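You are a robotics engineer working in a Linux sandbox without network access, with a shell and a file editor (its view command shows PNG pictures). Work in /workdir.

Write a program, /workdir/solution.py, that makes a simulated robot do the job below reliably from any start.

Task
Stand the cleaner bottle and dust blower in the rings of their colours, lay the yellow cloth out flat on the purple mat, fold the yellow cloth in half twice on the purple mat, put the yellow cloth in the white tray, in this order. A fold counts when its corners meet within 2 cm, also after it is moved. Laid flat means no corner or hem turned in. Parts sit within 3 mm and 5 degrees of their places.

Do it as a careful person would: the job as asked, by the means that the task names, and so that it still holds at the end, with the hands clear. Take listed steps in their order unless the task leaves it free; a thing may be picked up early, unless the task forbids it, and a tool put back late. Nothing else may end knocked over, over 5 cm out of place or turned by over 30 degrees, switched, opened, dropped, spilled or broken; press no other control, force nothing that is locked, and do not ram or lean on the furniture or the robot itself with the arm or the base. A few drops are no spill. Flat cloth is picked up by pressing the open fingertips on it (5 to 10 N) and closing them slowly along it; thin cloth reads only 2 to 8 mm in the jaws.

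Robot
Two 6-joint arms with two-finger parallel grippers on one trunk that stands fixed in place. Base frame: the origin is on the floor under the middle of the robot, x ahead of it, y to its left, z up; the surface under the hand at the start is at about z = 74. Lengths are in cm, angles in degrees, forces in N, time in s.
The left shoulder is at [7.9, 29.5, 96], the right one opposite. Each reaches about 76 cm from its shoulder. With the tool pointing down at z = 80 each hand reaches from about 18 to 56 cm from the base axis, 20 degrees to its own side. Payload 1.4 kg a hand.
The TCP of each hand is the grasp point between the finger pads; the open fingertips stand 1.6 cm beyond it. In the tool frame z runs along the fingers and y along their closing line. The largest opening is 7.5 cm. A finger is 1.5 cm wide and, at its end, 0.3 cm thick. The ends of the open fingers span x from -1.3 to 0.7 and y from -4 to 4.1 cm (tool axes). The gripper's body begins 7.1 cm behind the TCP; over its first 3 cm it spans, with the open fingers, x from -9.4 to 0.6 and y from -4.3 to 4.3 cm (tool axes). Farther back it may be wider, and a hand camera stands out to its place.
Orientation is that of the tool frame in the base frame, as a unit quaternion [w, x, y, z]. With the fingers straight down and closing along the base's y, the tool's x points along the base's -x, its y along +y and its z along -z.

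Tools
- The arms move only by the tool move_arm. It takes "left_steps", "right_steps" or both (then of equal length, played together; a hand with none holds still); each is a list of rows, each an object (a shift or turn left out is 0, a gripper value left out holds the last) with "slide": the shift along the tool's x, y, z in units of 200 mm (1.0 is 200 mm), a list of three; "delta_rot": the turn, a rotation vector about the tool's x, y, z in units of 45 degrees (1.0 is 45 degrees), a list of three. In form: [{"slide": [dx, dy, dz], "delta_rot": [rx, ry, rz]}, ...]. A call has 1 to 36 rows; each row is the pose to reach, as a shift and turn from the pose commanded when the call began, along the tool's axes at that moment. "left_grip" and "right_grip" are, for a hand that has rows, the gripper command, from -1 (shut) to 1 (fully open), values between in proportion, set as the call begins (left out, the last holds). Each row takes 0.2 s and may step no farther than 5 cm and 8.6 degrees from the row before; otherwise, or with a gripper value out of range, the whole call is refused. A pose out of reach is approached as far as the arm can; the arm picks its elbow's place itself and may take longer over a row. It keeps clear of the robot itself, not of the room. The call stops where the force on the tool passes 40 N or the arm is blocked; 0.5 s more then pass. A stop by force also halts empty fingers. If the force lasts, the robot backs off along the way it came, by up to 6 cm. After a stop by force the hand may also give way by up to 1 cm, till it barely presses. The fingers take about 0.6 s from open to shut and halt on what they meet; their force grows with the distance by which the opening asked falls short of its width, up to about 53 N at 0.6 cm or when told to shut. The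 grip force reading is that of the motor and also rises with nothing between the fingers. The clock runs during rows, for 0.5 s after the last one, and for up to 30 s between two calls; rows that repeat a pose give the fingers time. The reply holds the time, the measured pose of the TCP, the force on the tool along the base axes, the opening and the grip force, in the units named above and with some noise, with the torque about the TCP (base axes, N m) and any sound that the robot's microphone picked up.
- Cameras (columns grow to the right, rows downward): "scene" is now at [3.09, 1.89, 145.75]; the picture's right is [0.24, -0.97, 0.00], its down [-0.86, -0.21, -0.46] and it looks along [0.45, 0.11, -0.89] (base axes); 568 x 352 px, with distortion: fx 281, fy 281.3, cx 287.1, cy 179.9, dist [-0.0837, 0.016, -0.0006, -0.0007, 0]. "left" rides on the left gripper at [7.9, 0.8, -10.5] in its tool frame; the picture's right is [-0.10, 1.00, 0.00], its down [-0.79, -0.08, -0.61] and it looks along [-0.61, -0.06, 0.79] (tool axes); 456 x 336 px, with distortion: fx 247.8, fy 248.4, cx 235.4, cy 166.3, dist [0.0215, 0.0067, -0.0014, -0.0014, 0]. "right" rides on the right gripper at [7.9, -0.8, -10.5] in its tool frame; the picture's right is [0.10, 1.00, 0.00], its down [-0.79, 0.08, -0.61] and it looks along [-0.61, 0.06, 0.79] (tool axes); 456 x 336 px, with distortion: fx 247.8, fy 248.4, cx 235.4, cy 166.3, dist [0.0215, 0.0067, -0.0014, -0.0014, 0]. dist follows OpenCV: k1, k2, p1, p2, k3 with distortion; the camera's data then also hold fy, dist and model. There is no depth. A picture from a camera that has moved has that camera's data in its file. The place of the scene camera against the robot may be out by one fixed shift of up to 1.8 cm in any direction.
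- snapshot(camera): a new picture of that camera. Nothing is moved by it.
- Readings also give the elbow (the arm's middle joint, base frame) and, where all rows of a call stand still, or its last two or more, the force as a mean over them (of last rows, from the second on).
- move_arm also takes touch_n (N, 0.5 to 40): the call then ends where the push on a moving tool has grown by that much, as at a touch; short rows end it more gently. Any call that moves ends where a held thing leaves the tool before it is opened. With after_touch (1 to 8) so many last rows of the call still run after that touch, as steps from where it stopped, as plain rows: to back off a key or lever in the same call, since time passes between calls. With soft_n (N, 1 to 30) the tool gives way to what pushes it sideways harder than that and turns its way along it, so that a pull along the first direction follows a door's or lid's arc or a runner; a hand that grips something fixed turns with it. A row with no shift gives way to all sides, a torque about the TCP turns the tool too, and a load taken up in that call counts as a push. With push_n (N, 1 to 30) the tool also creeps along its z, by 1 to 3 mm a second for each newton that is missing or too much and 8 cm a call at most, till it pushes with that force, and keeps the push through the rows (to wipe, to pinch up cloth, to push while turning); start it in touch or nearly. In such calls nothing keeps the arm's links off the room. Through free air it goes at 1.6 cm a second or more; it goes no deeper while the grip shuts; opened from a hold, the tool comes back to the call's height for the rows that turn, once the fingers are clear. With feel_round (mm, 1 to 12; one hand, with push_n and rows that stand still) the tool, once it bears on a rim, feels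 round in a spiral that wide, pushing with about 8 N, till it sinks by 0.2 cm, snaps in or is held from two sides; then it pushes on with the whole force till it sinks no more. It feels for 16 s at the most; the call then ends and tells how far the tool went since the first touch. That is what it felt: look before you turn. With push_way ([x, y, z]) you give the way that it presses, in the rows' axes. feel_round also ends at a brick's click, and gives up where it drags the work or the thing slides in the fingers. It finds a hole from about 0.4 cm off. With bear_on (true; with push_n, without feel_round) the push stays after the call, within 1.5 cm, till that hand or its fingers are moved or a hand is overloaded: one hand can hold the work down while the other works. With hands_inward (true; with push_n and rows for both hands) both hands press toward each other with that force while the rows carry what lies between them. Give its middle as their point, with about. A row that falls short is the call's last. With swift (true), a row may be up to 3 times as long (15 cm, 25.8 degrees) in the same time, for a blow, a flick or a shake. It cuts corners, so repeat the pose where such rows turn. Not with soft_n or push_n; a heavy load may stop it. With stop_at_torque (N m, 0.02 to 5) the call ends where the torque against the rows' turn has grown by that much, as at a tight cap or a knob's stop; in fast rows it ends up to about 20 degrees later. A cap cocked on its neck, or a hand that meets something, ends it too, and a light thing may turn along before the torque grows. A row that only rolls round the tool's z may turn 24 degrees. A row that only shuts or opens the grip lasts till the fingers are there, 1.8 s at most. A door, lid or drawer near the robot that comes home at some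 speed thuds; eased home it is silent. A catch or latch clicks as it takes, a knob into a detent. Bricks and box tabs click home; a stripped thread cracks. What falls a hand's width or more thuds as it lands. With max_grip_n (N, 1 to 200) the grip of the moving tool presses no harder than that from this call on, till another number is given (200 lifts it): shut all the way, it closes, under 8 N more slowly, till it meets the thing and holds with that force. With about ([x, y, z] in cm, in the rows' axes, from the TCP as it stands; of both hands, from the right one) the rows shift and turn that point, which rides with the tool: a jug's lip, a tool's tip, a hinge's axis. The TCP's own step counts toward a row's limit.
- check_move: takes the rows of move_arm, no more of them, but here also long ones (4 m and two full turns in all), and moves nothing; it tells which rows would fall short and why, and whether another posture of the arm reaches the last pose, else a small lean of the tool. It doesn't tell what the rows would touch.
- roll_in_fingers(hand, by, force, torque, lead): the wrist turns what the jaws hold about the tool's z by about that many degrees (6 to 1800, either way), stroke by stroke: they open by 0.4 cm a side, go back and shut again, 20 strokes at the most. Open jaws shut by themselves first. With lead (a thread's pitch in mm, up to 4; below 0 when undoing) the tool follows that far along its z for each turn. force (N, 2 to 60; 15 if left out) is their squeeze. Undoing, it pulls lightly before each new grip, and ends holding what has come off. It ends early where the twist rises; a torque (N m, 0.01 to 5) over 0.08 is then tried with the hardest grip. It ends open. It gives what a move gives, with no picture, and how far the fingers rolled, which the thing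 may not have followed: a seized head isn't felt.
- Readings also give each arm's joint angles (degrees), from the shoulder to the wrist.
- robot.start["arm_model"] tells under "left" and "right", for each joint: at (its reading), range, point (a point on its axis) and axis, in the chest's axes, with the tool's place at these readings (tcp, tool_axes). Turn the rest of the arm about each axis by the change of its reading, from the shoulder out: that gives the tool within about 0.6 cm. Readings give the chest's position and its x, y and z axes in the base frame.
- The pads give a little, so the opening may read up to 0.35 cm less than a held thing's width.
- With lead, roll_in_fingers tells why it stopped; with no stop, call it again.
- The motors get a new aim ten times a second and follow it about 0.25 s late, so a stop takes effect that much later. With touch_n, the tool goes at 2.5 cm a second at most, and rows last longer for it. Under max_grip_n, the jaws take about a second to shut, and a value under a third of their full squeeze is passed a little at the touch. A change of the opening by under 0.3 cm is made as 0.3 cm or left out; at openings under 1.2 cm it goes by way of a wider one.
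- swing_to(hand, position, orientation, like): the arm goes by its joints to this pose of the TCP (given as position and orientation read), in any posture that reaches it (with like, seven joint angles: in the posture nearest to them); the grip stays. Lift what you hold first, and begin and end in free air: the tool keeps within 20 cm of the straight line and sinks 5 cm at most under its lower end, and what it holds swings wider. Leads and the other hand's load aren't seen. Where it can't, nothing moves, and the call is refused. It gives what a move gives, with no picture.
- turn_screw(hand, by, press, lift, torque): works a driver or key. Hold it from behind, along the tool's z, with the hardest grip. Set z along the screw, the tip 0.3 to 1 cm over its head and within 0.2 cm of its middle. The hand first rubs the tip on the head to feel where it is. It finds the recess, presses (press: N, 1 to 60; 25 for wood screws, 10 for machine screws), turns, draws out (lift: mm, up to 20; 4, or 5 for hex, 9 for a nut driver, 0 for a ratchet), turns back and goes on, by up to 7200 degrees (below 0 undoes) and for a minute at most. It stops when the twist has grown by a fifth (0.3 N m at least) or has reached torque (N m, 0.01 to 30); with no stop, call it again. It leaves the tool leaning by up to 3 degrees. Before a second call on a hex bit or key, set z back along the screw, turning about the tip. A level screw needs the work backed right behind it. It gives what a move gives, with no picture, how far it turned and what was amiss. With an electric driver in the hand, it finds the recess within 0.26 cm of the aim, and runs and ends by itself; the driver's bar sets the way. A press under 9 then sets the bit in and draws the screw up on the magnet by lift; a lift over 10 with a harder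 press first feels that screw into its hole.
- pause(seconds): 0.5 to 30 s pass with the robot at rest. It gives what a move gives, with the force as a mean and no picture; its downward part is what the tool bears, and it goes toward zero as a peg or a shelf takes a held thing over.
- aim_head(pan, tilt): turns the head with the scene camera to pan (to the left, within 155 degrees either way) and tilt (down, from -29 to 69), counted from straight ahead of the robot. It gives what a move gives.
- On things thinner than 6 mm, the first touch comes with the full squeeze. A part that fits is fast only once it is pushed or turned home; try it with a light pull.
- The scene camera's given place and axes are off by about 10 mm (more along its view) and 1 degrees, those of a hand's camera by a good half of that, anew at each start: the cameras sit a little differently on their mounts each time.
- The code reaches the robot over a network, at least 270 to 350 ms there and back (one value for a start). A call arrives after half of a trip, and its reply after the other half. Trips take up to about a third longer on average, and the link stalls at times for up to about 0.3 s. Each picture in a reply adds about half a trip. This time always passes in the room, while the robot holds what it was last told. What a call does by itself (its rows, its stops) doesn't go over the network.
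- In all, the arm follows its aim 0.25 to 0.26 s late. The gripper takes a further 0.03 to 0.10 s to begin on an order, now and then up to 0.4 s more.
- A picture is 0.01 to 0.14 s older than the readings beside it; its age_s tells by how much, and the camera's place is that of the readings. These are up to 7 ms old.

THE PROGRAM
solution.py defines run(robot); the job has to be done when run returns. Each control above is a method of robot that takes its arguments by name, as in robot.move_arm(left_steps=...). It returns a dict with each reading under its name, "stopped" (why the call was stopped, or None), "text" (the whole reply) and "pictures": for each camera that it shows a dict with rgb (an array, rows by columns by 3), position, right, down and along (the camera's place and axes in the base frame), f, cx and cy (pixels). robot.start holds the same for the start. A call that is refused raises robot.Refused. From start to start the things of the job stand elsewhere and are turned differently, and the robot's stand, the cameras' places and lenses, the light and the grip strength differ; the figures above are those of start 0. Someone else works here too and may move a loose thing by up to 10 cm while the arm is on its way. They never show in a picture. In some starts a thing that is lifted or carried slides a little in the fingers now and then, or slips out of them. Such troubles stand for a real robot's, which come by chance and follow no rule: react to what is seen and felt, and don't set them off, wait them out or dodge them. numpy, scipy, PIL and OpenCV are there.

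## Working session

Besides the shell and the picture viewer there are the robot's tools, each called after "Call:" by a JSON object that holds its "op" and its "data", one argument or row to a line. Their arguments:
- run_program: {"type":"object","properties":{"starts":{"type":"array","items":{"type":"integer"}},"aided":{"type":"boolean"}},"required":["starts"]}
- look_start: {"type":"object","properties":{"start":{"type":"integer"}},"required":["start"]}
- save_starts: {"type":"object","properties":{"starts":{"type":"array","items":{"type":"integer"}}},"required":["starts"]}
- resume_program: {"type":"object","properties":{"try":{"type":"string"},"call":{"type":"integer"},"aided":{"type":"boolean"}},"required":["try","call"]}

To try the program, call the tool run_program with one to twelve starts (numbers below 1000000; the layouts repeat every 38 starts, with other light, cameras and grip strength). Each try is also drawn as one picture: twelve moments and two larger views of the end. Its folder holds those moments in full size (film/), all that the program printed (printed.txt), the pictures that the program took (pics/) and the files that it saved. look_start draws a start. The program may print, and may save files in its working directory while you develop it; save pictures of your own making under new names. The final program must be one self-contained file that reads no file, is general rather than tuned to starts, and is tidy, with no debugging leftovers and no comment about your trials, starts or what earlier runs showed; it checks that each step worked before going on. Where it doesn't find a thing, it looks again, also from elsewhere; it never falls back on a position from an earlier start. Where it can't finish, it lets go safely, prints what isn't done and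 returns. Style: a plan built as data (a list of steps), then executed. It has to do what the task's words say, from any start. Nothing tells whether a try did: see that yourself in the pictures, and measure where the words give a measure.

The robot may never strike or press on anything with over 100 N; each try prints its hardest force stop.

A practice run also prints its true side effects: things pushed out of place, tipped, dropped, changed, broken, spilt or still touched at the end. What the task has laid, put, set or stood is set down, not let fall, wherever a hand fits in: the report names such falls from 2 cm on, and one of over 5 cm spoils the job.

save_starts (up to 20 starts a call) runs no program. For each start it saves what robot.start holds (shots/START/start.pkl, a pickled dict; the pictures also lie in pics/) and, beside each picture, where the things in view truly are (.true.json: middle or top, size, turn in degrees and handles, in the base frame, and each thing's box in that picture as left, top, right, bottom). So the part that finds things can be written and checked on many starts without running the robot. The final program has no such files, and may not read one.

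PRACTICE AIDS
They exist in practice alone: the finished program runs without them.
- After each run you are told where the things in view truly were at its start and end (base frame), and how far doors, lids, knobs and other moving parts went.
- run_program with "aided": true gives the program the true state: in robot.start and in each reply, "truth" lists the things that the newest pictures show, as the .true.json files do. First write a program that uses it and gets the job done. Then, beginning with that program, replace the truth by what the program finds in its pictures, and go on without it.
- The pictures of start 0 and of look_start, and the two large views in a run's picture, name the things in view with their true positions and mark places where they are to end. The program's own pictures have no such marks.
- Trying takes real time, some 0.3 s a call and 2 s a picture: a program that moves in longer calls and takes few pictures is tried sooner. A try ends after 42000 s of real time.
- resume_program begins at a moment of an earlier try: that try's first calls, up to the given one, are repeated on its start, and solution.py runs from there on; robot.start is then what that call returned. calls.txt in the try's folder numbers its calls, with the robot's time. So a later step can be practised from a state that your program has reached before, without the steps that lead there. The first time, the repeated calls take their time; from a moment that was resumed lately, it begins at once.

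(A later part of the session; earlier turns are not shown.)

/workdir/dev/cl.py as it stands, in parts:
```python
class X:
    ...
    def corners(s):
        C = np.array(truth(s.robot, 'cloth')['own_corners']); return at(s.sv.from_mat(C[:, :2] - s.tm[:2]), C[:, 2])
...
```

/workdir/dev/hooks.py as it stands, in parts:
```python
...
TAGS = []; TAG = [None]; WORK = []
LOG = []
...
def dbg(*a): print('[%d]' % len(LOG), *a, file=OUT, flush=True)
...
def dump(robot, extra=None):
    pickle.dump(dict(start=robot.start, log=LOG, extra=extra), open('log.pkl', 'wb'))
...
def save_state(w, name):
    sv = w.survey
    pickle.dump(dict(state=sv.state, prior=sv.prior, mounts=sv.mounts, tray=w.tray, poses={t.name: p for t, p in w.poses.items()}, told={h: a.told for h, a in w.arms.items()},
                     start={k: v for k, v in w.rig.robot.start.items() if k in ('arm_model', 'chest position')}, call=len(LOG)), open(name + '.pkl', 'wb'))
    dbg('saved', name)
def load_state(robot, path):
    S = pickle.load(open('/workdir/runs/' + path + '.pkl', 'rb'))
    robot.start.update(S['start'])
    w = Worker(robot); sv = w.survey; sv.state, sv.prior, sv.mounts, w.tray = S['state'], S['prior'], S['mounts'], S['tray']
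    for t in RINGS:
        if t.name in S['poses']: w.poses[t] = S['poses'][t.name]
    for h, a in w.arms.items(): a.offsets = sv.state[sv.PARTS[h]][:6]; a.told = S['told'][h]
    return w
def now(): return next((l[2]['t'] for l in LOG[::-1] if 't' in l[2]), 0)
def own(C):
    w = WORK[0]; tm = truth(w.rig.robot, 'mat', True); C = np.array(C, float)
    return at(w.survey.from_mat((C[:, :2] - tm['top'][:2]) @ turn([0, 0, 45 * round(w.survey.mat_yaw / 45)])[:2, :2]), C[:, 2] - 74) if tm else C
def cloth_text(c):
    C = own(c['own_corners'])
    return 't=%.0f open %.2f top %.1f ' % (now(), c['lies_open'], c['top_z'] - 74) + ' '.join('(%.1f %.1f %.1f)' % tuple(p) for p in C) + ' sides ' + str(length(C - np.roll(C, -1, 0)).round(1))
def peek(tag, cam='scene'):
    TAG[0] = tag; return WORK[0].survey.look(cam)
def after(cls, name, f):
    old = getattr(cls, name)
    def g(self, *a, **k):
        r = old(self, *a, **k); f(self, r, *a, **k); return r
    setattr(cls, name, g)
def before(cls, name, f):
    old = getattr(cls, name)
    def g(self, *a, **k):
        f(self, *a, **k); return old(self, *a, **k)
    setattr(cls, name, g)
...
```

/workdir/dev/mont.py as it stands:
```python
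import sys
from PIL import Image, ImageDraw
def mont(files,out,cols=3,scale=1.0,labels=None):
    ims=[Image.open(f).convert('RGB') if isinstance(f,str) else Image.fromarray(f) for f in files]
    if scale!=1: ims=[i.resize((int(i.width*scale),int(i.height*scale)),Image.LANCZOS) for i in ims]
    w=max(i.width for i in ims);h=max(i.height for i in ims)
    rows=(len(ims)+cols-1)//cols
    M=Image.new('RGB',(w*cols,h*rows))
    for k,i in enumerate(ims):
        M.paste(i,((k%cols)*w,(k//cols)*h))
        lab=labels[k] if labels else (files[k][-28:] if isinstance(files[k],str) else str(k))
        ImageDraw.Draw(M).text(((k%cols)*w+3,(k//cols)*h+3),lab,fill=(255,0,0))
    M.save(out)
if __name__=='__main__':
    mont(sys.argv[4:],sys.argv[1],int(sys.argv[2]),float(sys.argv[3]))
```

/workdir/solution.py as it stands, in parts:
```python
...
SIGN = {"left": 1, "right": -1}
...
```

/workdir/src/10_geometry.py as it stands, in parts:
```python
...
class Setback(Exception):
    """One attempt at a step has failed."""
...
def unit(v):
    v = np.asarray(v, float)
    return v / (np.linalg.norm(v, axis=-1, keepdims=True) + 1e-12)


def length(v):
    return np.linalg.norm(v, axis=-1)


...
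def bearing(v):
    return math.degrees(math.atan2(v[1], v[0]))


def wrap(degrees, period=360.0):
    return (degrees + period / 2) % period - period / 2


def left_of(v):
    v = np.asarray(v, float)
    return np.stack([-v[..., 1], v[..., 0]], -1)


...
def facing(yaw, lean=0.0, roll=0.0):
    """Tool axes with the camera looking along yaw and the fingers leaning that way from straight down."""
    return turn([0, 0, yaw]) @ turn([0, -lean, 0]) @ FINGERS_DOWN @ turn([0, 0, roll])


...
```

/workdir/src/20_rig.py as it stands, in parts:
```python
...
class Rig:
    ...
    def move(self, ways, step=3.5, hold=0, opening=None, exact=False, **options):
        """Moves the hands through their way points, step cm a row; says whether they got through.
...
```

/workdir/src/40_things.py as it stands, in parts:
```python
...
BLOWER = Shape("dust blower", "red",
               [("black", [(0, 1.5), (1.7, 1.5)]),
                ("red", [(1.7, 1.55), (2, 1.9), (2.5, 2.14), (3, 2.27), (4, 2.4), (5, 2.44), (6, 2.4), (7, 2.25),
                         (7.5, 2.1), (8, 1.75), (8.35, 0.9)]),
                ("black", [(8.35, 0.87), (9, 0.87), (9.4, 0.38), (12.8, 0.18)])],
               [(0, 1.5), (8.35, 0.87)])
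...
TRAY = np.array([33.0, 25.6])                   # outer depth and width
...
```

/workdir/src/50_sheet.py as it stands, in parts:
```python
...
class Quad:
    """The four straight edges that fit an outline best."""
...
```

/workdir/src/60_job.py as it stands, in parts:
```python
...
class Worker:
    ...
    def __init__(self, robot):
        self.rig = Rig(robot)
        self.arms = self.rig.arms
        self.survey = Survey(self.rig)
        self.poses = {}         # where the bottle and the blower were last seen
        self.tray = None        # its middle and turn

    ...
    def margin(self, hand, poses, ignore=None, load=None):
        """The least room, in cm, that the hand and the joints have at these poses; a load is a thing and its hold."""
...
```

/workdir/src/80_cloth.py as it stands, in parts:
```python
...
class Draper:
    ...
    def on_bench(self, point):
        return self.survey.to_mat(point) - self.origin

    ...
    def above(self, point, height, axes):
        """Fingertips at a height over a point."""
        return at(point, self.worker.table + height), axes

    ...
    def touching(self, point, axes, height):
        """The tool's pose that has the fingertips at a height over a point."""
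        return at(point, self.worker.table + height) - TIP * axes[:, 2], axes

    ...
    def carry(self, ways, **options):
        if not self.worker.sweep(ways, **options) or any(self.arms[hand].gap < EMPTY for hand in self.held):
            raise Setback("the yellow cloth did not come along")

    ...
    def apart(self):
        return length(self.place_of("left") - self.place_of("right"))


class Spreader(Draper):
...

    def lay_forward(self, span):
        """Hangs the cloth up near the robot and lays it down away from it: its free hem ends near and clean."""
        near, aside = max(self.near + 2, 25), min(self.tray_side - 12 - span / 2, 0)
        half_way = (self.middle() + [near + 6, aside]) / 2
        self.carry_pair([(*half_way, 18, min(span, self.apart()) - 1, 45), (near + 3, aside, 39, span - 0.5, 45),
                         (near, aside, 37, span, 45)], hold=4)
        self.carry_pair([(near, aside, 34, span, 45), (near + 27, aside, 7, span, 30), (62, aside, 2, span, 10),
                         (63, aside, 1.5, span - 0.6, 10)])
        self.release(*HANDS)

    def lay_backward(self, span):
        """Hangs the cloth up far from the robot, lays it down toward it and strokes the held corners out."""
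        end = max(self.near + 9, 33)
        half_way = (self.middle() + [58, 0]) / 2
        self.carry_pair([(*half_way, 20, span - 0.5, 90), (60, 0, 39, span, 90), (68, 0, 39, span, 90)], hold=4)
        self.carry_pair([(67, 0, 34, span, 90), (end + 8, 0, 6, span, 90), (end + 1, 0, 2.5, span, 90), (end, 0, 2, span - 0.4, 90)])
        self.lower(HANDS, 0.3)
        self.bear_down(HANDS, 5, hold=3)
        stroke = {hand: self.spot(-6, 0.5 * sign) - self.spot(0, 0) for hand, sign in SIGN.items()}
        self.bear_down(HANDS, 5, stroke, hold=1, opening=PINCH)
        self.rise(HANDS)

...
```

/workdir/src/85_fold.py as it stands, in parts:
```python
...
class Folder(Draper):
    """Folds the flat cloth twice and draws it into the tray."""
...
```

```bash
cd /workdir && cat src/85_fold.py src/90_plan.py; echo ------; cat dev/hooks.py; echo ------; cat dev/mock.py; echo -----; cat dev/b.sh; cat dev/e23.py; cat dev/g.py
```

```text
HALF = SIDE / 2 - 0.3       # the width of a folded half


class Folder(Draper):
    """Folds the flat cloth twice and draws it into the tray."""

    def lying(self, depth, width, leeway, what):
        """The edges of the cloth, if it lies on the mat with these measures."""
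        quad = Quad(self.survey_bench(), self.survey.mat_yaw)
        if not (quad.measures(depth, width, leeway) and quad.ragged < 2 and self.on_mat(quad.corners)):
            raise Setback(f"the yellow cloth does not lie {what} on the mat")
        return quad

    def pat(self, places, way, stack):
        """Lets go, strokes the freed edge over to its place with the rear finger and pats it down."""
        opening = 3.0
        self.rig.grip(places, opening)
        self.held.clear()
        self.worker.sweep({hand: [self.above(place + (opening / 2 - short) * way, stack + height, self.worker.tips(hand)[1])
                                  for short, height in ((1.7, 0.6), (0.7, 0.3))] for hand, place in places.items()},
                          step=0.8, exact=True)
        self.settle(places, 3)
        self.rise(places)

    def far_corners(self, quad, guess, reach):
        """The far corners as the hands' cameras see them; one that is hidden is taken to have moved like the other."""
        shifts = {}
        for hand, k in (("left", 2), ("right", 1)):
            try:
                shifts[hand] = self.sheet(hand).corner_near(guess[hand], quad.hems(k), reach, on_mat=True) - guess[hand]
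            except Setback:
                pass
        return {hand: guess[hand] + shifts.get(hand, shifts.get(other(hand), 0)) for hand in HANDS}

    def fold_away(self):
        """Takes the near hem with both hands and lays it on the far one."""
        quad = self.lying(SIDE, SIDE, 1.6, "flat")
        self.pinch_hem({"left": quad.corners[3], "right": quad.corners[0]}, {"left": quad.hems(3), "right": quad.hems(0)}, tries=1)
        span = self.apart() + 0.2

        def hands_at(corners, *stations):
            left = unit(corners["left"] - corners["right"])
            middle = (corners["left"] + corners["right"]) / 2 - 0.3 * left
            return {hand: [self.above(middle + short * left_of(left) + sign * span / 2 * left, height, facing(bearing(-sign * left), 20))
                           for short, height in stations] for hand, sign in SIGN.items()}

        # Lifting the near hem draws the far one toward the robot, to where the hands reach it well.
        drawn = np.clip(self.on_bench(quad.corners[1:3].mean(0))[0] - 52, 6.5, 11.5)
        self.carry(hands_at({"left": quad.corners[3], "right": quad.corners[0]}, (-EDGE_DEPTH, drawn + 7.6)), step=2)
        far = {"left": quad.corners[2] - drawn * quad.ahead, "right": quad.corners[1] - drawn * quad.ahead}
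        for station, reach in (((17, 12.5), 4), ((8, 6), 3)):
            self.carry(hands_at(far, station), step=2, hold=1)
            far = self.far_corners(quad, far, reach)
        self.carry(hands_at(far, (4.6, 3.2), (2.6, 1.1)), step=1.6, hold=1)
        self.pat({hand: far[hand] - 0.8 * sign * quad.left for hand, sign in SIGN.items()}, quad.ahead, 0.5)
        self.lying(HALF, SIDE, 1.7, "folded")

    def pinch_left_edge(self, place, along, lean):
        """Pinches all layers of an edge that has the cloth on its right."""
        inward = -left_of(along)
        axes = self.postures("left", place + EDGE_DEPTH * inward, along, lean, twists=(0,), both_ways=False)[0][1]
        self.hover("left", place + EDGE_DEPTH * inward, axes)
        place = place + (EDGE_DEPTH - 0.15 + self.sheet("left", 0.3).edge_offset(place, inward, 2.5)) * inward
        self.pinch({"left": place}, {"left": axes}, tries=1)
        return place, axes

    def fold_across(self):
        """Takes the left end of the strip and lays it on the right one."""
        quad = self.lying(HALF, SIDE, 1.7, "folded")
        inset = 5.3
        place, axes = self.pinch_left_edge(quad.corners[2] + inset * quad.hems(2)[0], quad.ahead, 25)
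        drawn = np.clip(self.tray_side - 5 - self.on_bench(place)[1], 0, 3)
        self.carry({"left": [self.above(place + drawn * quad.left, 11, axes)]})
        guess = quad.corners[1] + (drawn + 4) * quad.left
        corner = self.sheet().corner_near(guess, quad.hems(1), 4, on_mat=True)
        edge, axes = corner + inset * quad.hems(1)[1], facing(bearing(quad.ahead), 38)
        self.carry({"left": [self.above(edge + 17 * quad.left, 13, axes)]}, step=2)
        self.carry({"left": [self.above(edge + short * quad.left, height, axes) for short, height in ((4.4, 3.9), (2.4, 1.8))]},
                   step=1.6, hold=1)
        self.pat({"left": edge - 0.5 * quad.left}, -quad.left, 1.0)
        self.brush(Quad(self.survey_bench(), self.survey.mat_yaw))
        self.lying(HALF, HALF, 2.2, "folded twice")

    def brush(self, quad):
        """Strokes over the corner that hung free in the second fold and lands turned in."""
        way = heading(bearing(quad.ahead) - 120)
        corner, axes = quad.corners[0] + 1.4 * quad.ahead, facing(bearing(-way), 10)
        self.hover("right", corner - 13 * way, axes)
        self.worker.sweep({"right": [self.above(corner - far * way, height, axes)
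                                     for far, height in ((13, 2.4), (10, 1.9), (-2, 1.9), (-3, 6))]}, step=1.2, exact=True)

    def in_compartment(self):
        """Whether the folded cloth lies in the tray's large compartment."""
        middle, yaw = self.worker.in_tray(CLOTH_SPOT), self.worker.tray[1]
        quad = Quad(Sheet(self.worker.overview(), self.survey, TRAY_FLOOR + 0.4), yaw)
        inside = np.abs((quad.corners - middle[:2]) @ turn([0, 0, yaw])[:2, :2]).max() < COMPARTMENT / 2 + 0.5
        return inside and quad.measures(HALF, HALF, 2.8)

    def draw_into_tray(self):
        """Draws the cloth by its last fold over the tray's rim, so that its layers stay together."""
        worker, quad = self.worker, self.lying(HALF, HALF, 2.2, "folded twice")
        place, axes = self.pinch_left_edge(quad.corners[2:].mean(0), quad.ahead, 10)
        way = [(worker.in_tray((CLOTH_SPOT[0], aside), height), facing(worker.tray[1], 10))
               for aside, height in ((-20, 6), (-15, 8), (-3, 8), (3, 5), (7.6, 2.6), (8.4, 1.8))]
        ahead = [tips for tips in way if (tips[0][:2] - place) @ quad.left > 3]
        self.carry({"left": [self.above(place + quad.left, 2, axes)] + ahead}, step=1.5, hold=1)
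        self.rig.grip(["left"], 3)
        self.rise(["left"], 10)
        if not self.in_compartment():
            raise Setback("the yellow cloth does not lie folded in the tray")


# ---------------------------------------------------------------- the plan

# What is to be done, by whom and how, and how many steps to go back after a setback.
Step = collections.namedtuple("Step", "words hand act arguments back")
PLAN = [Step("stand the cleaner bottle in the blue ring", Stander, Stander.stand, (BOTTLE,), 0),
        Step("stand the dust blower in the red ring", Stander, Stander.stand, (BLOWER,), 0),
        Step("lay the yellow cloth flat on the mat", Spreader, Spreader.spread, (), 0),
        Step("fold the yellow cloth in half", Folder, Folder.fold_away, (), 1),
        Step("fold the yellow cloth in half again", Folder, Folder.fold_across, (), 2),
        Step("put the yellow cloth in the tray", Folder, Folder.draw_into_tray, (), 3)]
SETBACKS = 4


def run(robot):
    worker = Worker(robot)
    crafts = {kind: kind(worker) for kind in (Stander, Spreader, Folder)}
    done, setbacks = 0, 0
    try:
        worker.calibrate()
        while done < len(PLAN):
            step = PLAN[done]
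            try:
                getattr(crafts[step.hand], step.act.__name__)(*step.arguments)
                done += 1
            except Setback as setback:
                crafts[step.hand].put_down()
                setbacks += 1
                if setbacks > SETBACKS:
                    raise Trouble(setback)
                done -= step.back
    except (Trouble, robot.Refused) as trouble:
        print(f"Stopped: {trouble}. Not done: {'; '.join(step.words for step in PLAN[done:])}.")
    worker.park()
------


import pickle, time, sys, os
TAGS = []; TAG = [None]; WORK = []
LOG = []
OUT = open('dbg.txt', 'w')
np.set_printoptions(suppress=True, linewidth=220, precision=2)
def dbg(*a): print('[%d]' % len(LOG), *a, file=OUT, flush=True)
_call = Rig.call
def _logged(self, name, **kw):
    t0 = time.time()
    r = _call(self, name, **kw)
    LOG.append((name, {k: (v if not k.endswith('_steps') else len(v)) for k, v in kw.items()}, {k: v for k, v in r.items() if k != 'text'}, time.time() - t0))
    if name == 'snapshot':
        f = sys._getframe(1); names = []
        while f and len(names) < 1:
            if f.f_code.co_name not in ('look', 'sheet', 'overview', 'g', 'call', '<lambda>'): names.append(f.f_code.co_name)
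            f = f.f_back
        TAGS.append((TAG[0] or names[0], len(LOG))); TAG[0] = None
        c = next((t for t in r.get('truth', []) if 'cloth' in t['name']), None)
        if c and kw['camera'] == 'scene' and WORK and WORK[0].tray and WORK[1:]: dbg('  <%s>' % TAGS[-1][0], cloth_text(c))
    for k, v in r.items():
        if 'out of reach' in k: dbg('   REACH', k[:10], v[:120])
    if r.get('stopped') and not (kw.get('touch_n') and 'as much as was asked' in r['stopped']): dbg('   STOPPED', r['stopped'][:150])
    return r
Rig.call = _logged
def truth(robot, key, top=False):
    for r in [l[2] for l in LOG[::-1]] + [robot.start]:
        for t in r.get('truth', []):
            if key in t['name'] and ('top' in t) == top: return t
def dump(robot, extra=None):
    pickle.dump(dict(start=robot.start, log=LOG, extra=extra), open('log.pkl', 'wb'))
def short(v):
    if isinstance(v, Shape): return v.name
    if isinstance(v, View): return '<%s>' % getattr(v, 'name', '')
    if isinstance(v, np.ndarray):
        if v.shape == (3, 3): return 'R(z=%s)' % v[:, 2].round(2)
        return str(v.round(2)) if v.size < 13 else '<%s>' % (v.shape,)
    if isinstance(v, (tuple, list)): return '(' + ', '.join(short(x) for x in v[:6]) + ')'
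    if isinstance(v, dict): return '{' + ', '.join(f'{short(k)}: {short(x)}' for k, x in v.items()) + '}'
    if isinstance(v, (float, np.floating)): return '%.2f' % v
    return str(v)[:40]
def trace(cls, *names, args=False):
    for name in names:
        def make(f, name):
            def g(self, *a, **k):
                t0 = time.process_time(); r = f(self, *a, **k)
                dbg(name, short(a) if args else '', '->', short(r), '(%.1fs)' % (time.process_time() - t0) if time.process_time() - t0 > 1 else ''); return r
            return g
        setattr(cls, name, make(getattr(cls, name), name))
def save_state(w, name):
    sv = w.survey
    pickle.dump(dict(state=sv.state, prior=sv.prior, mounts=sv.mounts, tray=w.tray, poses={t.name: p for t, p in w.poses.items()}, told={h: a.told for h, a in w.arms.items()},
                     start={k: v for k, v in w.rig.robot.start.items() if k in ('arm_model', 'chest position')}, call=len(LOG)), open(name + '.pkl', 'wb'))
    dbg('saved', name)
def load_state(robot, path):
    S = pickle.load(open('/workdir/runs/' + path + '.pkl', 'rb'))
    robot.start.update(S['start'])
    w = Worker(robot); sv = w.survey; sv.state, sv.prior, sv.mounts, w.tray = S['state'], S['prior'], S['mounts'], S['tray']
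    for t in RINGS:
        if t.name in S['poses']: w.poses[t] = S['poses'][t.name]
    for h, a in w.arms.items(): a.offsets = sv.state[sv.PARTS[h]][:6]; a.told = S['told'][h]
    return w
def now(): return next((l[2]['t'] for l in LOG[::-1] if 't' in l[2]), 0)
def own(C):
    w = WORK[0]; tm = truth(w.rig.robot, 'mat', True); C = np.array(C, float)
    return at(w.survey.from_mat((C[:, :2] - tm['top'][:2]) @ turn([0, 0, 45 * round(w.survey.mat_yaw / 45)])[:2, :2]), C[:, 2] - 74) if tm else C
def cloth_text(c):
    C = own(c['own_corners'])
    return 't=%.0f open %.2f top %.1f ' % (now(), c['lies_open'], c['top_z'] - 74) + ' '.join('(%.1f %.1f %.1f)' % tuple(p) for p in C) + ' sides ' + str(length(C - np.roll(C, -1, 0)).round(1))
def peek(tag, cam='scene'):
    TAG[0] = tag; return WORK[0].survey.look(cam)
def after(cls, name, f):
    old = getattr(cls, name)
    def g(self, *a, **k):
        r = old(self, *a, **k); f(self, r, *a, **k); return r
    setattr(cls, name, g)
def before(cls, name, f):
    old = getattr(cls, name)
    def g(self, *a, **k):
        f(self, *a, **k); return old(self, *a, **k)
    setattr(cls, name, g)
def start_number(): return int(os.getcwd().split('start')[-1])
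def flat_text(self, sheet):
    f = sheet.four(self.survey.mat_yaw); P = sheet.points[f]
    return 'share %.3f' % sheet.share + ' sides %s diag %s' % (length(P - np.roll(P, -1, 0)).round(1), length(P[:2] - P[2:]).round(1)) + ' ang %s' % [round(sheet.corner(i)[2]) for i in f] + ' dev ' + ' '.join('%.1f/%.1f' % (sheet.side(a, b)[1].min(), sheet.side(a, b)[1].max()) for a, b in zip(f, f[1:] + f[:1]))
def watch_margin(w, ways, **k):
    for h, way in ways.items():
        rows = in_steps([w.tips(h)], zip(way), 4, 20); m = [w.margin(h, [w.reaching(h, r[0])]) for r in rows]
        if min(m) < 0.3: dbg('   margin', h, '%.1f' % min(m), 'at', rows[int(np.argmin(m))][0][0])
before(Worker, 'sweep', watch_margin)
------
# kinematic stand-in for the robot with a painted cloth: finds crashes and tight spots in the cloth steps
exec(open('/workdir/dev/lib.py').read())
class Mock:
    class Refused(Exception): pass
    def __init__(s,n):
        s.start,s.T=start(n); s.pose={h:Arm(h,s.start).read for h in HANDS}; s.gap={h:7.5 for h in HANDS}; s.t=0; s.poly=None
        s.mount={}
        for h in HANDS:
            v=View(s.start['pictures'][h]); s.mount[h]=((v.position-s.pose[h][0])@s.pose[h][1], s.pose[h][1].T@v.axes)
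    def reply(s):
        r={'stopped':None,'t':s.t}
        for h in HANDS:
            x,y,z,w=Rotation.from_matrix(s.pose[h][1]).as_quat(); r.update({h+'_position':s.pose[h][0],h+'_orientation':[w,x,y,z],h+'_finger_gap':s.gap[h],h+'_ft_force':[0,0,0]})
        return r
    def move_arm(s,**k):
        w=s.w; rows={}
        for h in HANDS:
            if h+'_steps' in k:
                p,a=w.arms[h].told; rows[h]=[(p+a@np.array(r.get('slide',[0,0,0]))*20,a@turn(np.array(r.get('delta_rot',[0,0,0]))*45)) for r in k[h+'_steps']]
                if h+'_grip' in k: s.gap[h]=max(.25,(k[h+'_grip']+1)*3.75)
        n=len(next(iter(rows.values()))); s.t+=n*.2+.9
        import sys; f=sys._getframe(1); names=[]
        while f: names.append(f.f_code.co_name); f=f.f_back
        name='<'.join(x for x in names if x not in('call','move','sweep','carry','<module>','travel','run_all'))
        worst={}
        for i in range(n):
            for h in rows: s.pose[h]=rows[h][i]
            room=room_between(*[w.arms[h].balls(s.pose[h]) for h in HANDS]); worst['room']=min(worst.get('room',(99,)),(room-4,i))
            for h in rows:
                b=hand_balls(s.gap[h]); pts=s.pose[h][0]+b[:,:3]@s.pose[h][1].T
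                worst[h+' free']=min(worst.get(h+' free',(99,)),((w.free_space(pts,None)-b[:,3]).min()-1,i))
                worst[h+' table']=min(worst.get(h+' table',(99,)),((pts[:,2]-74-b[:,3])[b[:,2]<-3].min(),i))
                worst[h+' slack']=min(worst.get(h+' slack',(99,)),(w.arms[h].slack(s.pose[h])/4-.5,i))
        bad={k:'%.1f@%d/%d'%(v[0],v[1],n) for k,v in worst.items() if v[0]<0}
        if bad: print('    ',name,bad)
        if 'push_n' in k:
            for h in rows: p,a=s.pose[h]; s.pose[h]=at(p,74-TIP*a[2,2]),a
        return s.reply()
    def aim_head(s,**k): return s.reply()
    def snapshot(s,camera):
        pic=dict(s.start['pictures'][camera])
        if camera in HANDS:
            p,a=s.pose[camera]; pos,ax=p+a@s.mount[camera][0],a@s.mount[camera][1]
        else: pos=np.array(pic['position']); ax=turn([0,0,bearing(s.w.survey.from_mat([0,3]))])@turn([0,60,0])@np.array([[0,0,1],[-1,0,0],[0,-1,0.]])
        pic.update(position=pos,right=ax[:,0],down=ax[:,1],along=ax[:,2]); v=View(pic)
        im=np.zeros(pic['rgb'].shape,np.uint8); im[:]=(100,60,170)
        P=s.poly() if callable(s.poly) else s.poly
        P=np.vstack([np.linspace(a,b,30) for a,b in zip(P,np.roll(P,-1,0))]); P=at(P,74.2); P=P[(P-pos)@ax[:,2]>3]
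        cv2.fillPoly(im,[np.round(v.project(P)*8).astype(np.int32)],(200,160,20),cv2.LINE_AA,3); pic['rgb']=im
        return dict(s.reply(),pictures={camera:pic})
def run_all(n):
    r=Mock(n); w=r.w=Worker(r); T=r.T; yaw=-45 if n==14 else 0
    w.survey.state[33:36]=*T['mat_top']['top'][:2],yaw
    tr=T.get('tray') or T.get('tray_top'); w.tray=(np.array((tr.get('centre') or tr['top'])[:2]),yaw); w.locate_tray=lambda v:True
    for t in RINGS: w.poses[t]=w.in_tray(RING_SPOTS[t]),np.eye(3)
    print('start',n,'mat',w.survey.mat_middle,'tray',w.survey.to_mat(w.tray[0]))
    for h in HANDS: r.pose[h]=w.parked(h); w.arms[h].take(r.reply()); w.arms[h].told=w.arms[h].read
    d=Spreader(w); f=Folder(w); r.poly=np.array([[30,-10],[40,-10],[40,0],[30,0.]]); d.survey_bench()
    box=lambda x0,x1,y0,y1: np.array([d.spot(*p) for p in ((x0,y0),(x1,y0),(x1,y1),(x0,y1))])
    def step(name,fn):
        try: t=r.t; fn(); print('  ',name,'ok %.0fs'%(r.t-t))
        except Setback as e: print('  ',name,'SETBACK',e); d.put_down(); f.put_down()
    def hook(obj,name,poly):
        old=getattr(obj,name)
        def g(*a,**k): x=old(*a,**k); r.poly=poly; return x
        setattr(obj,name,g)
    r.poly=np.array([w.survey.from_mat(p) for p in ((-20,-42),(-3,-40),(0,-28),(-18,-26))])
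    hook(d,'trail',np.array([d.spot(*p) for p in ((39,-38),(49,-10),(40,6),(31,-10))]))
    step('open_out',lambda:d.open_out(d.survey_bench(),0))
    for rot in (0,-25):
        r.poly=(box(33,66,-17.5,17.5)-d.spot(48,0))@turn([0,0,rot])[:2,:2].T+d.spot(48,0)
        step('clean %d'%rot,lambda:d.lay_by_clean_hem(d.survey_bench()) or print('   no clean hem'))
    step('tips',lambda:d.lay_by_tips(d.survey_bench()) or print('   no tips'))
    r.poly=box(27.5,62.9,-17.7,17.7); print('   flat',d.is_flat(d.survey_bench()))
    hook(f,'pinch_hem',box(32,52,-17.7,17.7)); hook(f,'pat',box(34.6,52,-17.7,17.7)); step('fold1',f.fold_away); del f.pat
    hook(f,'pinch_left_edge',box(34.6,52,-11,10)); hook(f,'pat',box(34.6,52,-11,6.4)); step('fold2',f.fold_across); del f.pinch_left_edge
    hook(f,'pinch_left_edge',np.array([w.in_tray(np.array(CLOTH_SPOT)+p)[:2] for p in ((-8.7,-8.7),(8.7,-8.7),(8.7,8.7),(-8.7,8.7))])); step('tray',f.draw_into_tray)
    step('fetch',lambda:d.open_out(d.survey_bench(),0))
    w.park()
for n in sys.argv[1:]: run_all(int(n))
-----
#!/bin/bash
cd /workdir; cat src/*.py dev/hooks.py dev/x.py dev/$1.py > solution.py; python -m py_compile solution.py && echo built
def run(robot):
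    try:
        w, d = resumed(robot, '018_start0/stood'); v = run_number() % 2
        brush(d, (1.9, 1.3), (0, 4)[v])
    except (Trouble, Setback) as e:
        dbg('TROUBLE', e); peek('trouble')
    finally:
        dump(robot, TAGS)
# usage: g.py run [xscale] [ccols] [substring filters]: montage of tagged pictures
import sys,pickle,numpy as np
sys.path.insert(0,'/workdir/dev')
from mont import mont
scale=.75; cols=4; runs=[]; filt=[]
for a in sys.argv[1:]:
    if a[0]=='x' and a[1] in '.0123': scale=float(a[1:])
    elif a[0]=='c' and a[1:].isdigit(): cols=int(a[1:])
    elif '_start' in a: runs.append(a)
    else: filt.append(a)
ims=[];labs=[]
for run in runs:
    D=pickle.load(open(f'/workdir/runs/{run}/log.pkl','rb')); L=D['log']
    for tag,n in D['extra']:
        c=L[n-1][1]['camera']
        if filt and not any((f==tag+':'+c or f==tag or (f.endswith('*') and tag.startswith(f[:-1])) or f==':'+c) for f in filt): continue
        im=L[n-1][2]['pictures'][c]['rgb']
        ims.append(np.ascontiguousarray(np.array(__import__('cv2').resize(im[40:280,122:448],(456,336))) if c=='scene' else im[::-1,::-1])); labs.append(f'{run[9:]} {n} {tag}')
mont(ims,'/workdir/view/a.png',cols,scale,labs)
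```

```bash
cd /workdir && python - <<'E'
import re
p='src/85_fold.py'; s=open(p).read()
old=s[s.index("        span = self.apart() + 0.2\n"):s.index("        for station, reach in")]
new='''        span = self.apart() + 0.2
        # Lifting the near hem draws the far one toward the robot, to where the hands reach it well.
        drawn = np.clip(self.on_bench(quad.corners[1:3].mean(0))[0] - 52, 6.5, 11.5)
        far = {"left": quad.corners[2] - drawn * quad.ahead, "right": quad.corners[1] - drawn * quad.ahead}
        leans = {hand: next((lean for lean in (20, 14, 8, 2, -4) if self.worker.margin(hand, [
            self.touching(far[hand] - short * quad.ahead - sign * 0.8 * quad.left, facing(bearing(-sign * quad.left), lean), height)
            for short, height in ((0, 0), (0, 5), (4, 3), (8, 6))]) > 1.2), -10) for hand, sign in SIGN.items()}

        def hands_at(corners, *stations):
            left = unit(corners["left"] - corners["right"])
            middle = (corners["left"] + corners["right"]) / 2 - 0.3 * left
            return {hand: [self.above(middle + short * left_of(left) + sign * span / 2 * left, height, facing(bearing(-sign * left), leans[hand]))
                           for short, height in stations] for hand, sign in SIGN.items()}

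        self.carry(hands_at({"left": quad.corners[3], "right": quad.corners[0]}, (-EDGE_DEPTH, drawn + 7.6)), step=2)
'''
s=s.replace(old,new); open(p,'w').write(s)
E
cat dev/lib.py; python dev/mock.py 0 1 27 2>&1 | cut -c1-220; sed -n 1,60p dev/x.py | cut -c1-200 | head -30; tail -n 30 runs/051*/dbg.txt | cut -c1-200; ls runs/051*
```

```text
import sys,json,glob,os,pickle
sys.path.insert(0,'/workdir/dev')
for f in sorted(glob.glob('/workdir/src/*.py')): exec(compile(open(f).read(),f,'exec'))
from mont import mont
from PIL import Image
np.set_printoptions(suppress=True,linewidth=200,precision=2)
def start(s):
    d=pickle.load(open(f'/workdir/shots/{s}/start.pkl','rb')); T={}
    for c in ['scene','left','right']:
        for t in json.load(open(f'/workdir/shots/{s}/pics/000_{c}.true.json'))['things']:
            T[t['name'].split()[-1]+('_top' if 'top' in t else '')]=t
    return d,T
def loadpic(f):
    p=json.load(open(f[:-4]+'.json')); p['rgb']=np.array(Image.open(f).convert('RGB')); return p
def loadrun(d): return pickle.load(open(f'/workdir/runs/{d}/log.pkl','rb'))
start 0 mat [54.6  8.6] tray [-14.   38.3]
   open_out ok 63s
   clean 0 ok 46s
   clean -25 ok 48s
   tips ok 40s
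   flat True
   fold1 ok 43s
   fold2 ok 48s
   tray ok 29s
   fetch ok 33s
start 1 mat [49.6 -1.4] tray [-14.   38.3]
     hover<open_out<<lambda><step {'left free': '-0.5@3/19'}
   open_out ok 63s
   clean 0 ok 46s
   clean -25 ok 48s
   tips ok 40s
   flat True
   fold1 ok 43s
   fold2 ok 47s
   tray ok 28s
     bear_down<pinch<pinch_tip<fetch<open_out<<lambda><step {'left free': '-0.0@0/8'}
     pinch<pinch_tip<fetch<open_out<<lambda><step {'left free': '-0.0@0/2'}
     fetch<open_out<<lambda><step {'left free': '-0.1@0/36'}
   fetch ok 30s
start 27 mat [54.6 -6.4] tray [-14.   38.3]
   open_out ok 64s
   clean 0 ok 46s
   clean -25 ok 47s
   tips ok 40s
   flat True
   fold1 ok 42s
   fold2 ok 48s
   tray ok 27s
   fetch ok 31s
after(Draper, 'pinch', lambda s, r, hand, p, axes, *a, **k: dbg('pinched', hand, p, 'yaw %.0f lean %.0f' % (bearing(axes[:2, 1]) - 90, math.degrees(math.acos(-axes[2, 2]))), 'gap', s.arms[hand].gap, L
after(Draper, 'press', lambda s, r, hand, p, *a, **k: dbg('pressed', hand, 'h %.2f' % s.height(hand), 'off', (s.arms[hand].pose[0] + TIP * s.arms[hand].pose[1][:, 2])[:2] - p[:2], s.arms[hand].force))
def resumed(robot, state):
    w = load_state(robot, state); WORK.extend([w, 1])
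    for a in w.arms.values(): a.told = a.read; a.adrift = True
    d = Spreader(w); d.lay_out_bench()
    for h, a in w.arms.items():
        if a.gap < 1: d.held[h] = 4
    w.rig.move({h: a.goal for h, a in w.arms.items()})
    return w, d
def run_number(): return int(os.getcwd().split('/')[-1].split('_')[0])
def report(d, tag):
    w = d.worker; w.park(); TAG[0] = tag; sheet = Sheet(w.overview(), w.survey); dbg(tag, flat_text(d, sheet)); return sheet
def close_corner(d, h, tip, inward):
    s = d.sheet(h); return s.points[s.extreme(-inward, tip)]
def slide(d, spots, shift, force=5, opening=2.0, lean=None, step=1.0):
    w = d.worker; way = bearing(shift)
    for h, p in spots.items():
        axes = facing(d.arms[h].bearing_to(p), 8 if lean is None else lean)
        w.travel(h, d.touching(p, axes, 5), opening=opening); d.press(h, p, axes, force)
    t0 = {h: w.tips(h)[0] for h in spots}
    w.rig.move({h: shifted(d.arms[h].goal, at(shift, 0)) for h in spots}, step=step, hold=1, **d.pressing(h, force))
    dbg('slid', {h: (w.tips(h)[0] - t0[h], d.arms[h].force) for h in spots})
    w.sweep({h: [shifted(w.tips(h), z * UP) for z in (1.5, 9)] for h in spots})
def corner_c(d, h, c, n, inward, depth, inset, opening, lean=5):
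    "n: from the held hem into the cloth; inward: along the held hem"
    w = d.worker
    for k in range(3):
        axes = facing(bearing(inward), lean)
        w.travel(h, d.touching(c + depth * n + inset * inward, axes, 7), opening=opening, hold=1)
[2]   <before> t=468 open 0.26 top 3.2 (51.6 -10.9 1.1) (52.4 -9.9 1.1) (52.3 -10.1 0.3) (52.2 -10.4 0.4) sides [1.3 0.8 0.3 1. ]
[2] before share 0.262 sides [17.3 17.7 17.5 17.1] diag [24.7 24.5] ang [99, 102, 99, 101] dev -0.4/0.0 -0.8/0.0 -0.5/0.0 -0.4/0.0
[8] 1.6001440650775294
[11]   <c> t=484 open 0.26 top 2.3 (51.6 -10.9 1.0) (52.4 -9.9 0.9) (52.3 -10.1 0.3) (52.2 -10.4 0.4) sides [1.3 0.6 0.3 1. ]
[11] brushed 1.9 max 1.3  (-0.5 -0.6 1.0) (0.3 0.4 0.9) (0.2 0.2 0.3) (0.1 -0.1 0.4)
[15] 1.2317405191902395
[18]   <c> t=494 open 0.26 top 2.0 (51.6 -10.9 1.0) (52.4 -9.9 0.9) (52.3 -10.1 0.3) (52.2 -10.4 0.4) sides [1.3 0.6 0.3 1. ]
[18] brushed 1.3 max 1.3  (-0.5 -0.6 1.0) (0.3 0.4 0.9) (0.2 0.2 0.3) (0.1 -0.1 0.4)
[20]   <closeup> t=500 open 0.26 top 2.0 (51.6 -10.9 1.0) (52.4 -9.9 0.9) (52.3 -10.1 0.3) (52.2 -10.4 0.4) sides [1.3 0.6 0.3 1. ]
calls.txt
dbg.txt
film
film.png
log.pkl
pics
printed.txt
solution.py
```

```bash
cd /workdir && python - <<'E'
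s=open('dev/hooks.py').read()
a=s.index('def flat_text'); b=s.index('def watch_margin')
open('dev/hooks.py','w').write(s[:a]+s[b:])
E
cat > dev/x.py <<'E'
import traceback
def true_cloth():
    c = next((t for t in LOG[-1][2].get('truth', []) if 'cloth' in t['name']), None)
    return (own(c['own_corners']), c) if c else (None, None)
def gaps_text(kind):
    C, c = true_cloth()
    if C is None: return ''
    D = length(C[:, None] - C[None])
    if kind == 1:
        pairs = min((((0, 1), (2, 3)), ((0, 3), (1, 2))), key=lambda p: max(D[q] for q in p))
        out = []
        for a, b in sorted(pairs, key=lambda q: -C[q[0], 1]):
            if C[a, 2] < C[b, 2]: a, b = b, a
            out.append('%.2f (%.1f %.1f %.1f)' % (D[a, b], *(C[a] - C[b])))
        return 'max %.2f  L %s R %s' % (max(D[q] for q in pairs), *out)
    m = C.mean(0) * [1, 1, 0]
    return 'max %.2f ' % D.max() + ' '.join('(%.1f %.1f %.1f)' % tuple(p - m) for p in C[np.argsort(-C[:, 2])])
def quad_text(s, q):
    t = 'sides %s ragged %.1f blunt %.1f mid %s yaw %.0f' % (q.sides.round(1), q.ragged, q.blunt, s.on_bench(q.middle).round(1), bearing(q.ahead) - s.survey.mat_yaw)
    return t
_sb = Setback.__init__
def _setback(self, *a):
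    f = sys._getframe(1); names = []
    while f and len(names) < 4: names.append(f.f_code.co_name); f = f.f_back
    dbg('  !! SETBACK', *a, '<'.join(names)); Exception.__init__(self, *a)
Setback.__init__ = _setback
def _init(s, r, robot):
    if not WORK: WORK.append(s)
after(Worker, '__init__', _init)
def _stood(s, r, thing):
    dbg('== stood', thing.name, 't=%.0f' % now())
    if thing is BLOWER: WORK.append(1); save_state(s.worker, 'stood')
after(Stander, 'stand', _stood)
def announce(cls, *names):
    for n in names: before(cls, n, lambda s, *a, n=n, **k: dbg('-- %s' % n, short([x for x in a if isinstance(x, (float, int, str))]), 't=%.0f' % now()))
announce(Spreader, 'trail', 'fetch', 'lay_forward', 'lay_backward', 'open_out')
announce(Draper, 'put_down')
announce(Folder, 'fold_away', 'fold_across', 'brush', 'draw_into_tray')
after(Draper, 'pinch', lambda s, r, points, axes, *a, **k: dbg('   pinched', ' '.join('%s %s yaw %.0f lean %.0f gap %.2f' % (h, s.on_bench(p).round(1), wrap(bearing(axes[h][:2, 1]) - 90), math.degrees(math.acos(-axes[h][2, 2])), s.arms[h].gap) for h, p in points.items())))
def _flat(s, r, sheet):
    q = Quad(sheet, s.survey.mat_yaw); dbg('   flat?', r, 'share %.2f' % sheet.share, quad_text(s, q))
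    if r: dbg('== FLAT t=%.0f' % now(), cloth_text(true_cloth()[1]) if true_cloth()[1] else ''); save_state(s.worker, 'flat')
after(Spreader, 'is_flat', _flat)
after(Spreader, 'hems_of', lambda s, r, sheet: dbg('   hems', ' '.join('%.1f:%s-%s' % (f, s.on_bench(sheet.points[a]).round(), s.on_bench(sheet.points[b]).round()) for f, a, b in r[:3])))
_lying = Folder.lying
def lying(s, depth, width, leeway, what):
    caller = sys._getframe(1).f_code.co_name
    TAG[0] = what.replace(' ', '_'); sb = s.survey_bench
    def spy():
        sheet = sb(); dbg('   lying', what, quad_text(s, Quad(sheet, s.survey.mat_yaw)))
        if (caller, what) == ('fold_away', 'folded'): dbg('== FOLD1', gaps_text(1))
        if (caller, what) == ('fold_across', 'folded twice'): dbg('== FOLD2', gaps_text(2))
        return sheet
    s.survey_bench = spy
    try: return _lying(s, depth, width, leeway, what)
    finally: del s.survey_bench
Folder.lying = lying
before(Folder, 'brush', lambda s, q: dbg('   unbrushed', gaps_text(2)))
after(Folder, 'in_compartment', lambda s, r: dbg('== TRAY', r, gaps_text(2), 't=%.0f' % now()))
def _corner(s, r, place, hems, reach, on_mat=False):
    C, c = true_cloth()
    if C is not None:
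        k = length(C[:, :2] - r).argmin(); dbg('   corner', LOG[-1][1].get('camera'), 'guess off', (place - C[k, :2]).round(1), 'seen off', (r - C[k, :2]).round(2), 'z %.1f' % C[k, 2])
after(Sheet, 'corner_near', _corner)
def resumed(robot, state):
    w = load_state(robot, state); WORK.append(1)
    for a in w.arms.values(): a.told = a.read; a.adrift = True
    w.rig.move({h: a.goal for h, a in w.arms.items()})
    return w
def run_number(): return int(os.getcwd().split('/')[-1].split('_')[0])
whole = run
def guarded(f):
    def run(robot):
        try: f(robot)
        except (Trouble, Setback) as e: dbg('TROUBLE', e); peek('trouble')
        except Exception: dbg('CRASH', traceback.format_exc())
        finally: dbg('== END t=%.0f' % now()); dump(robot, TAGS)
    return run
E
cat > dev/e30.py <<'E'
run = guarded(whole)
E
dev/b.sh e30
```

```text
built
```

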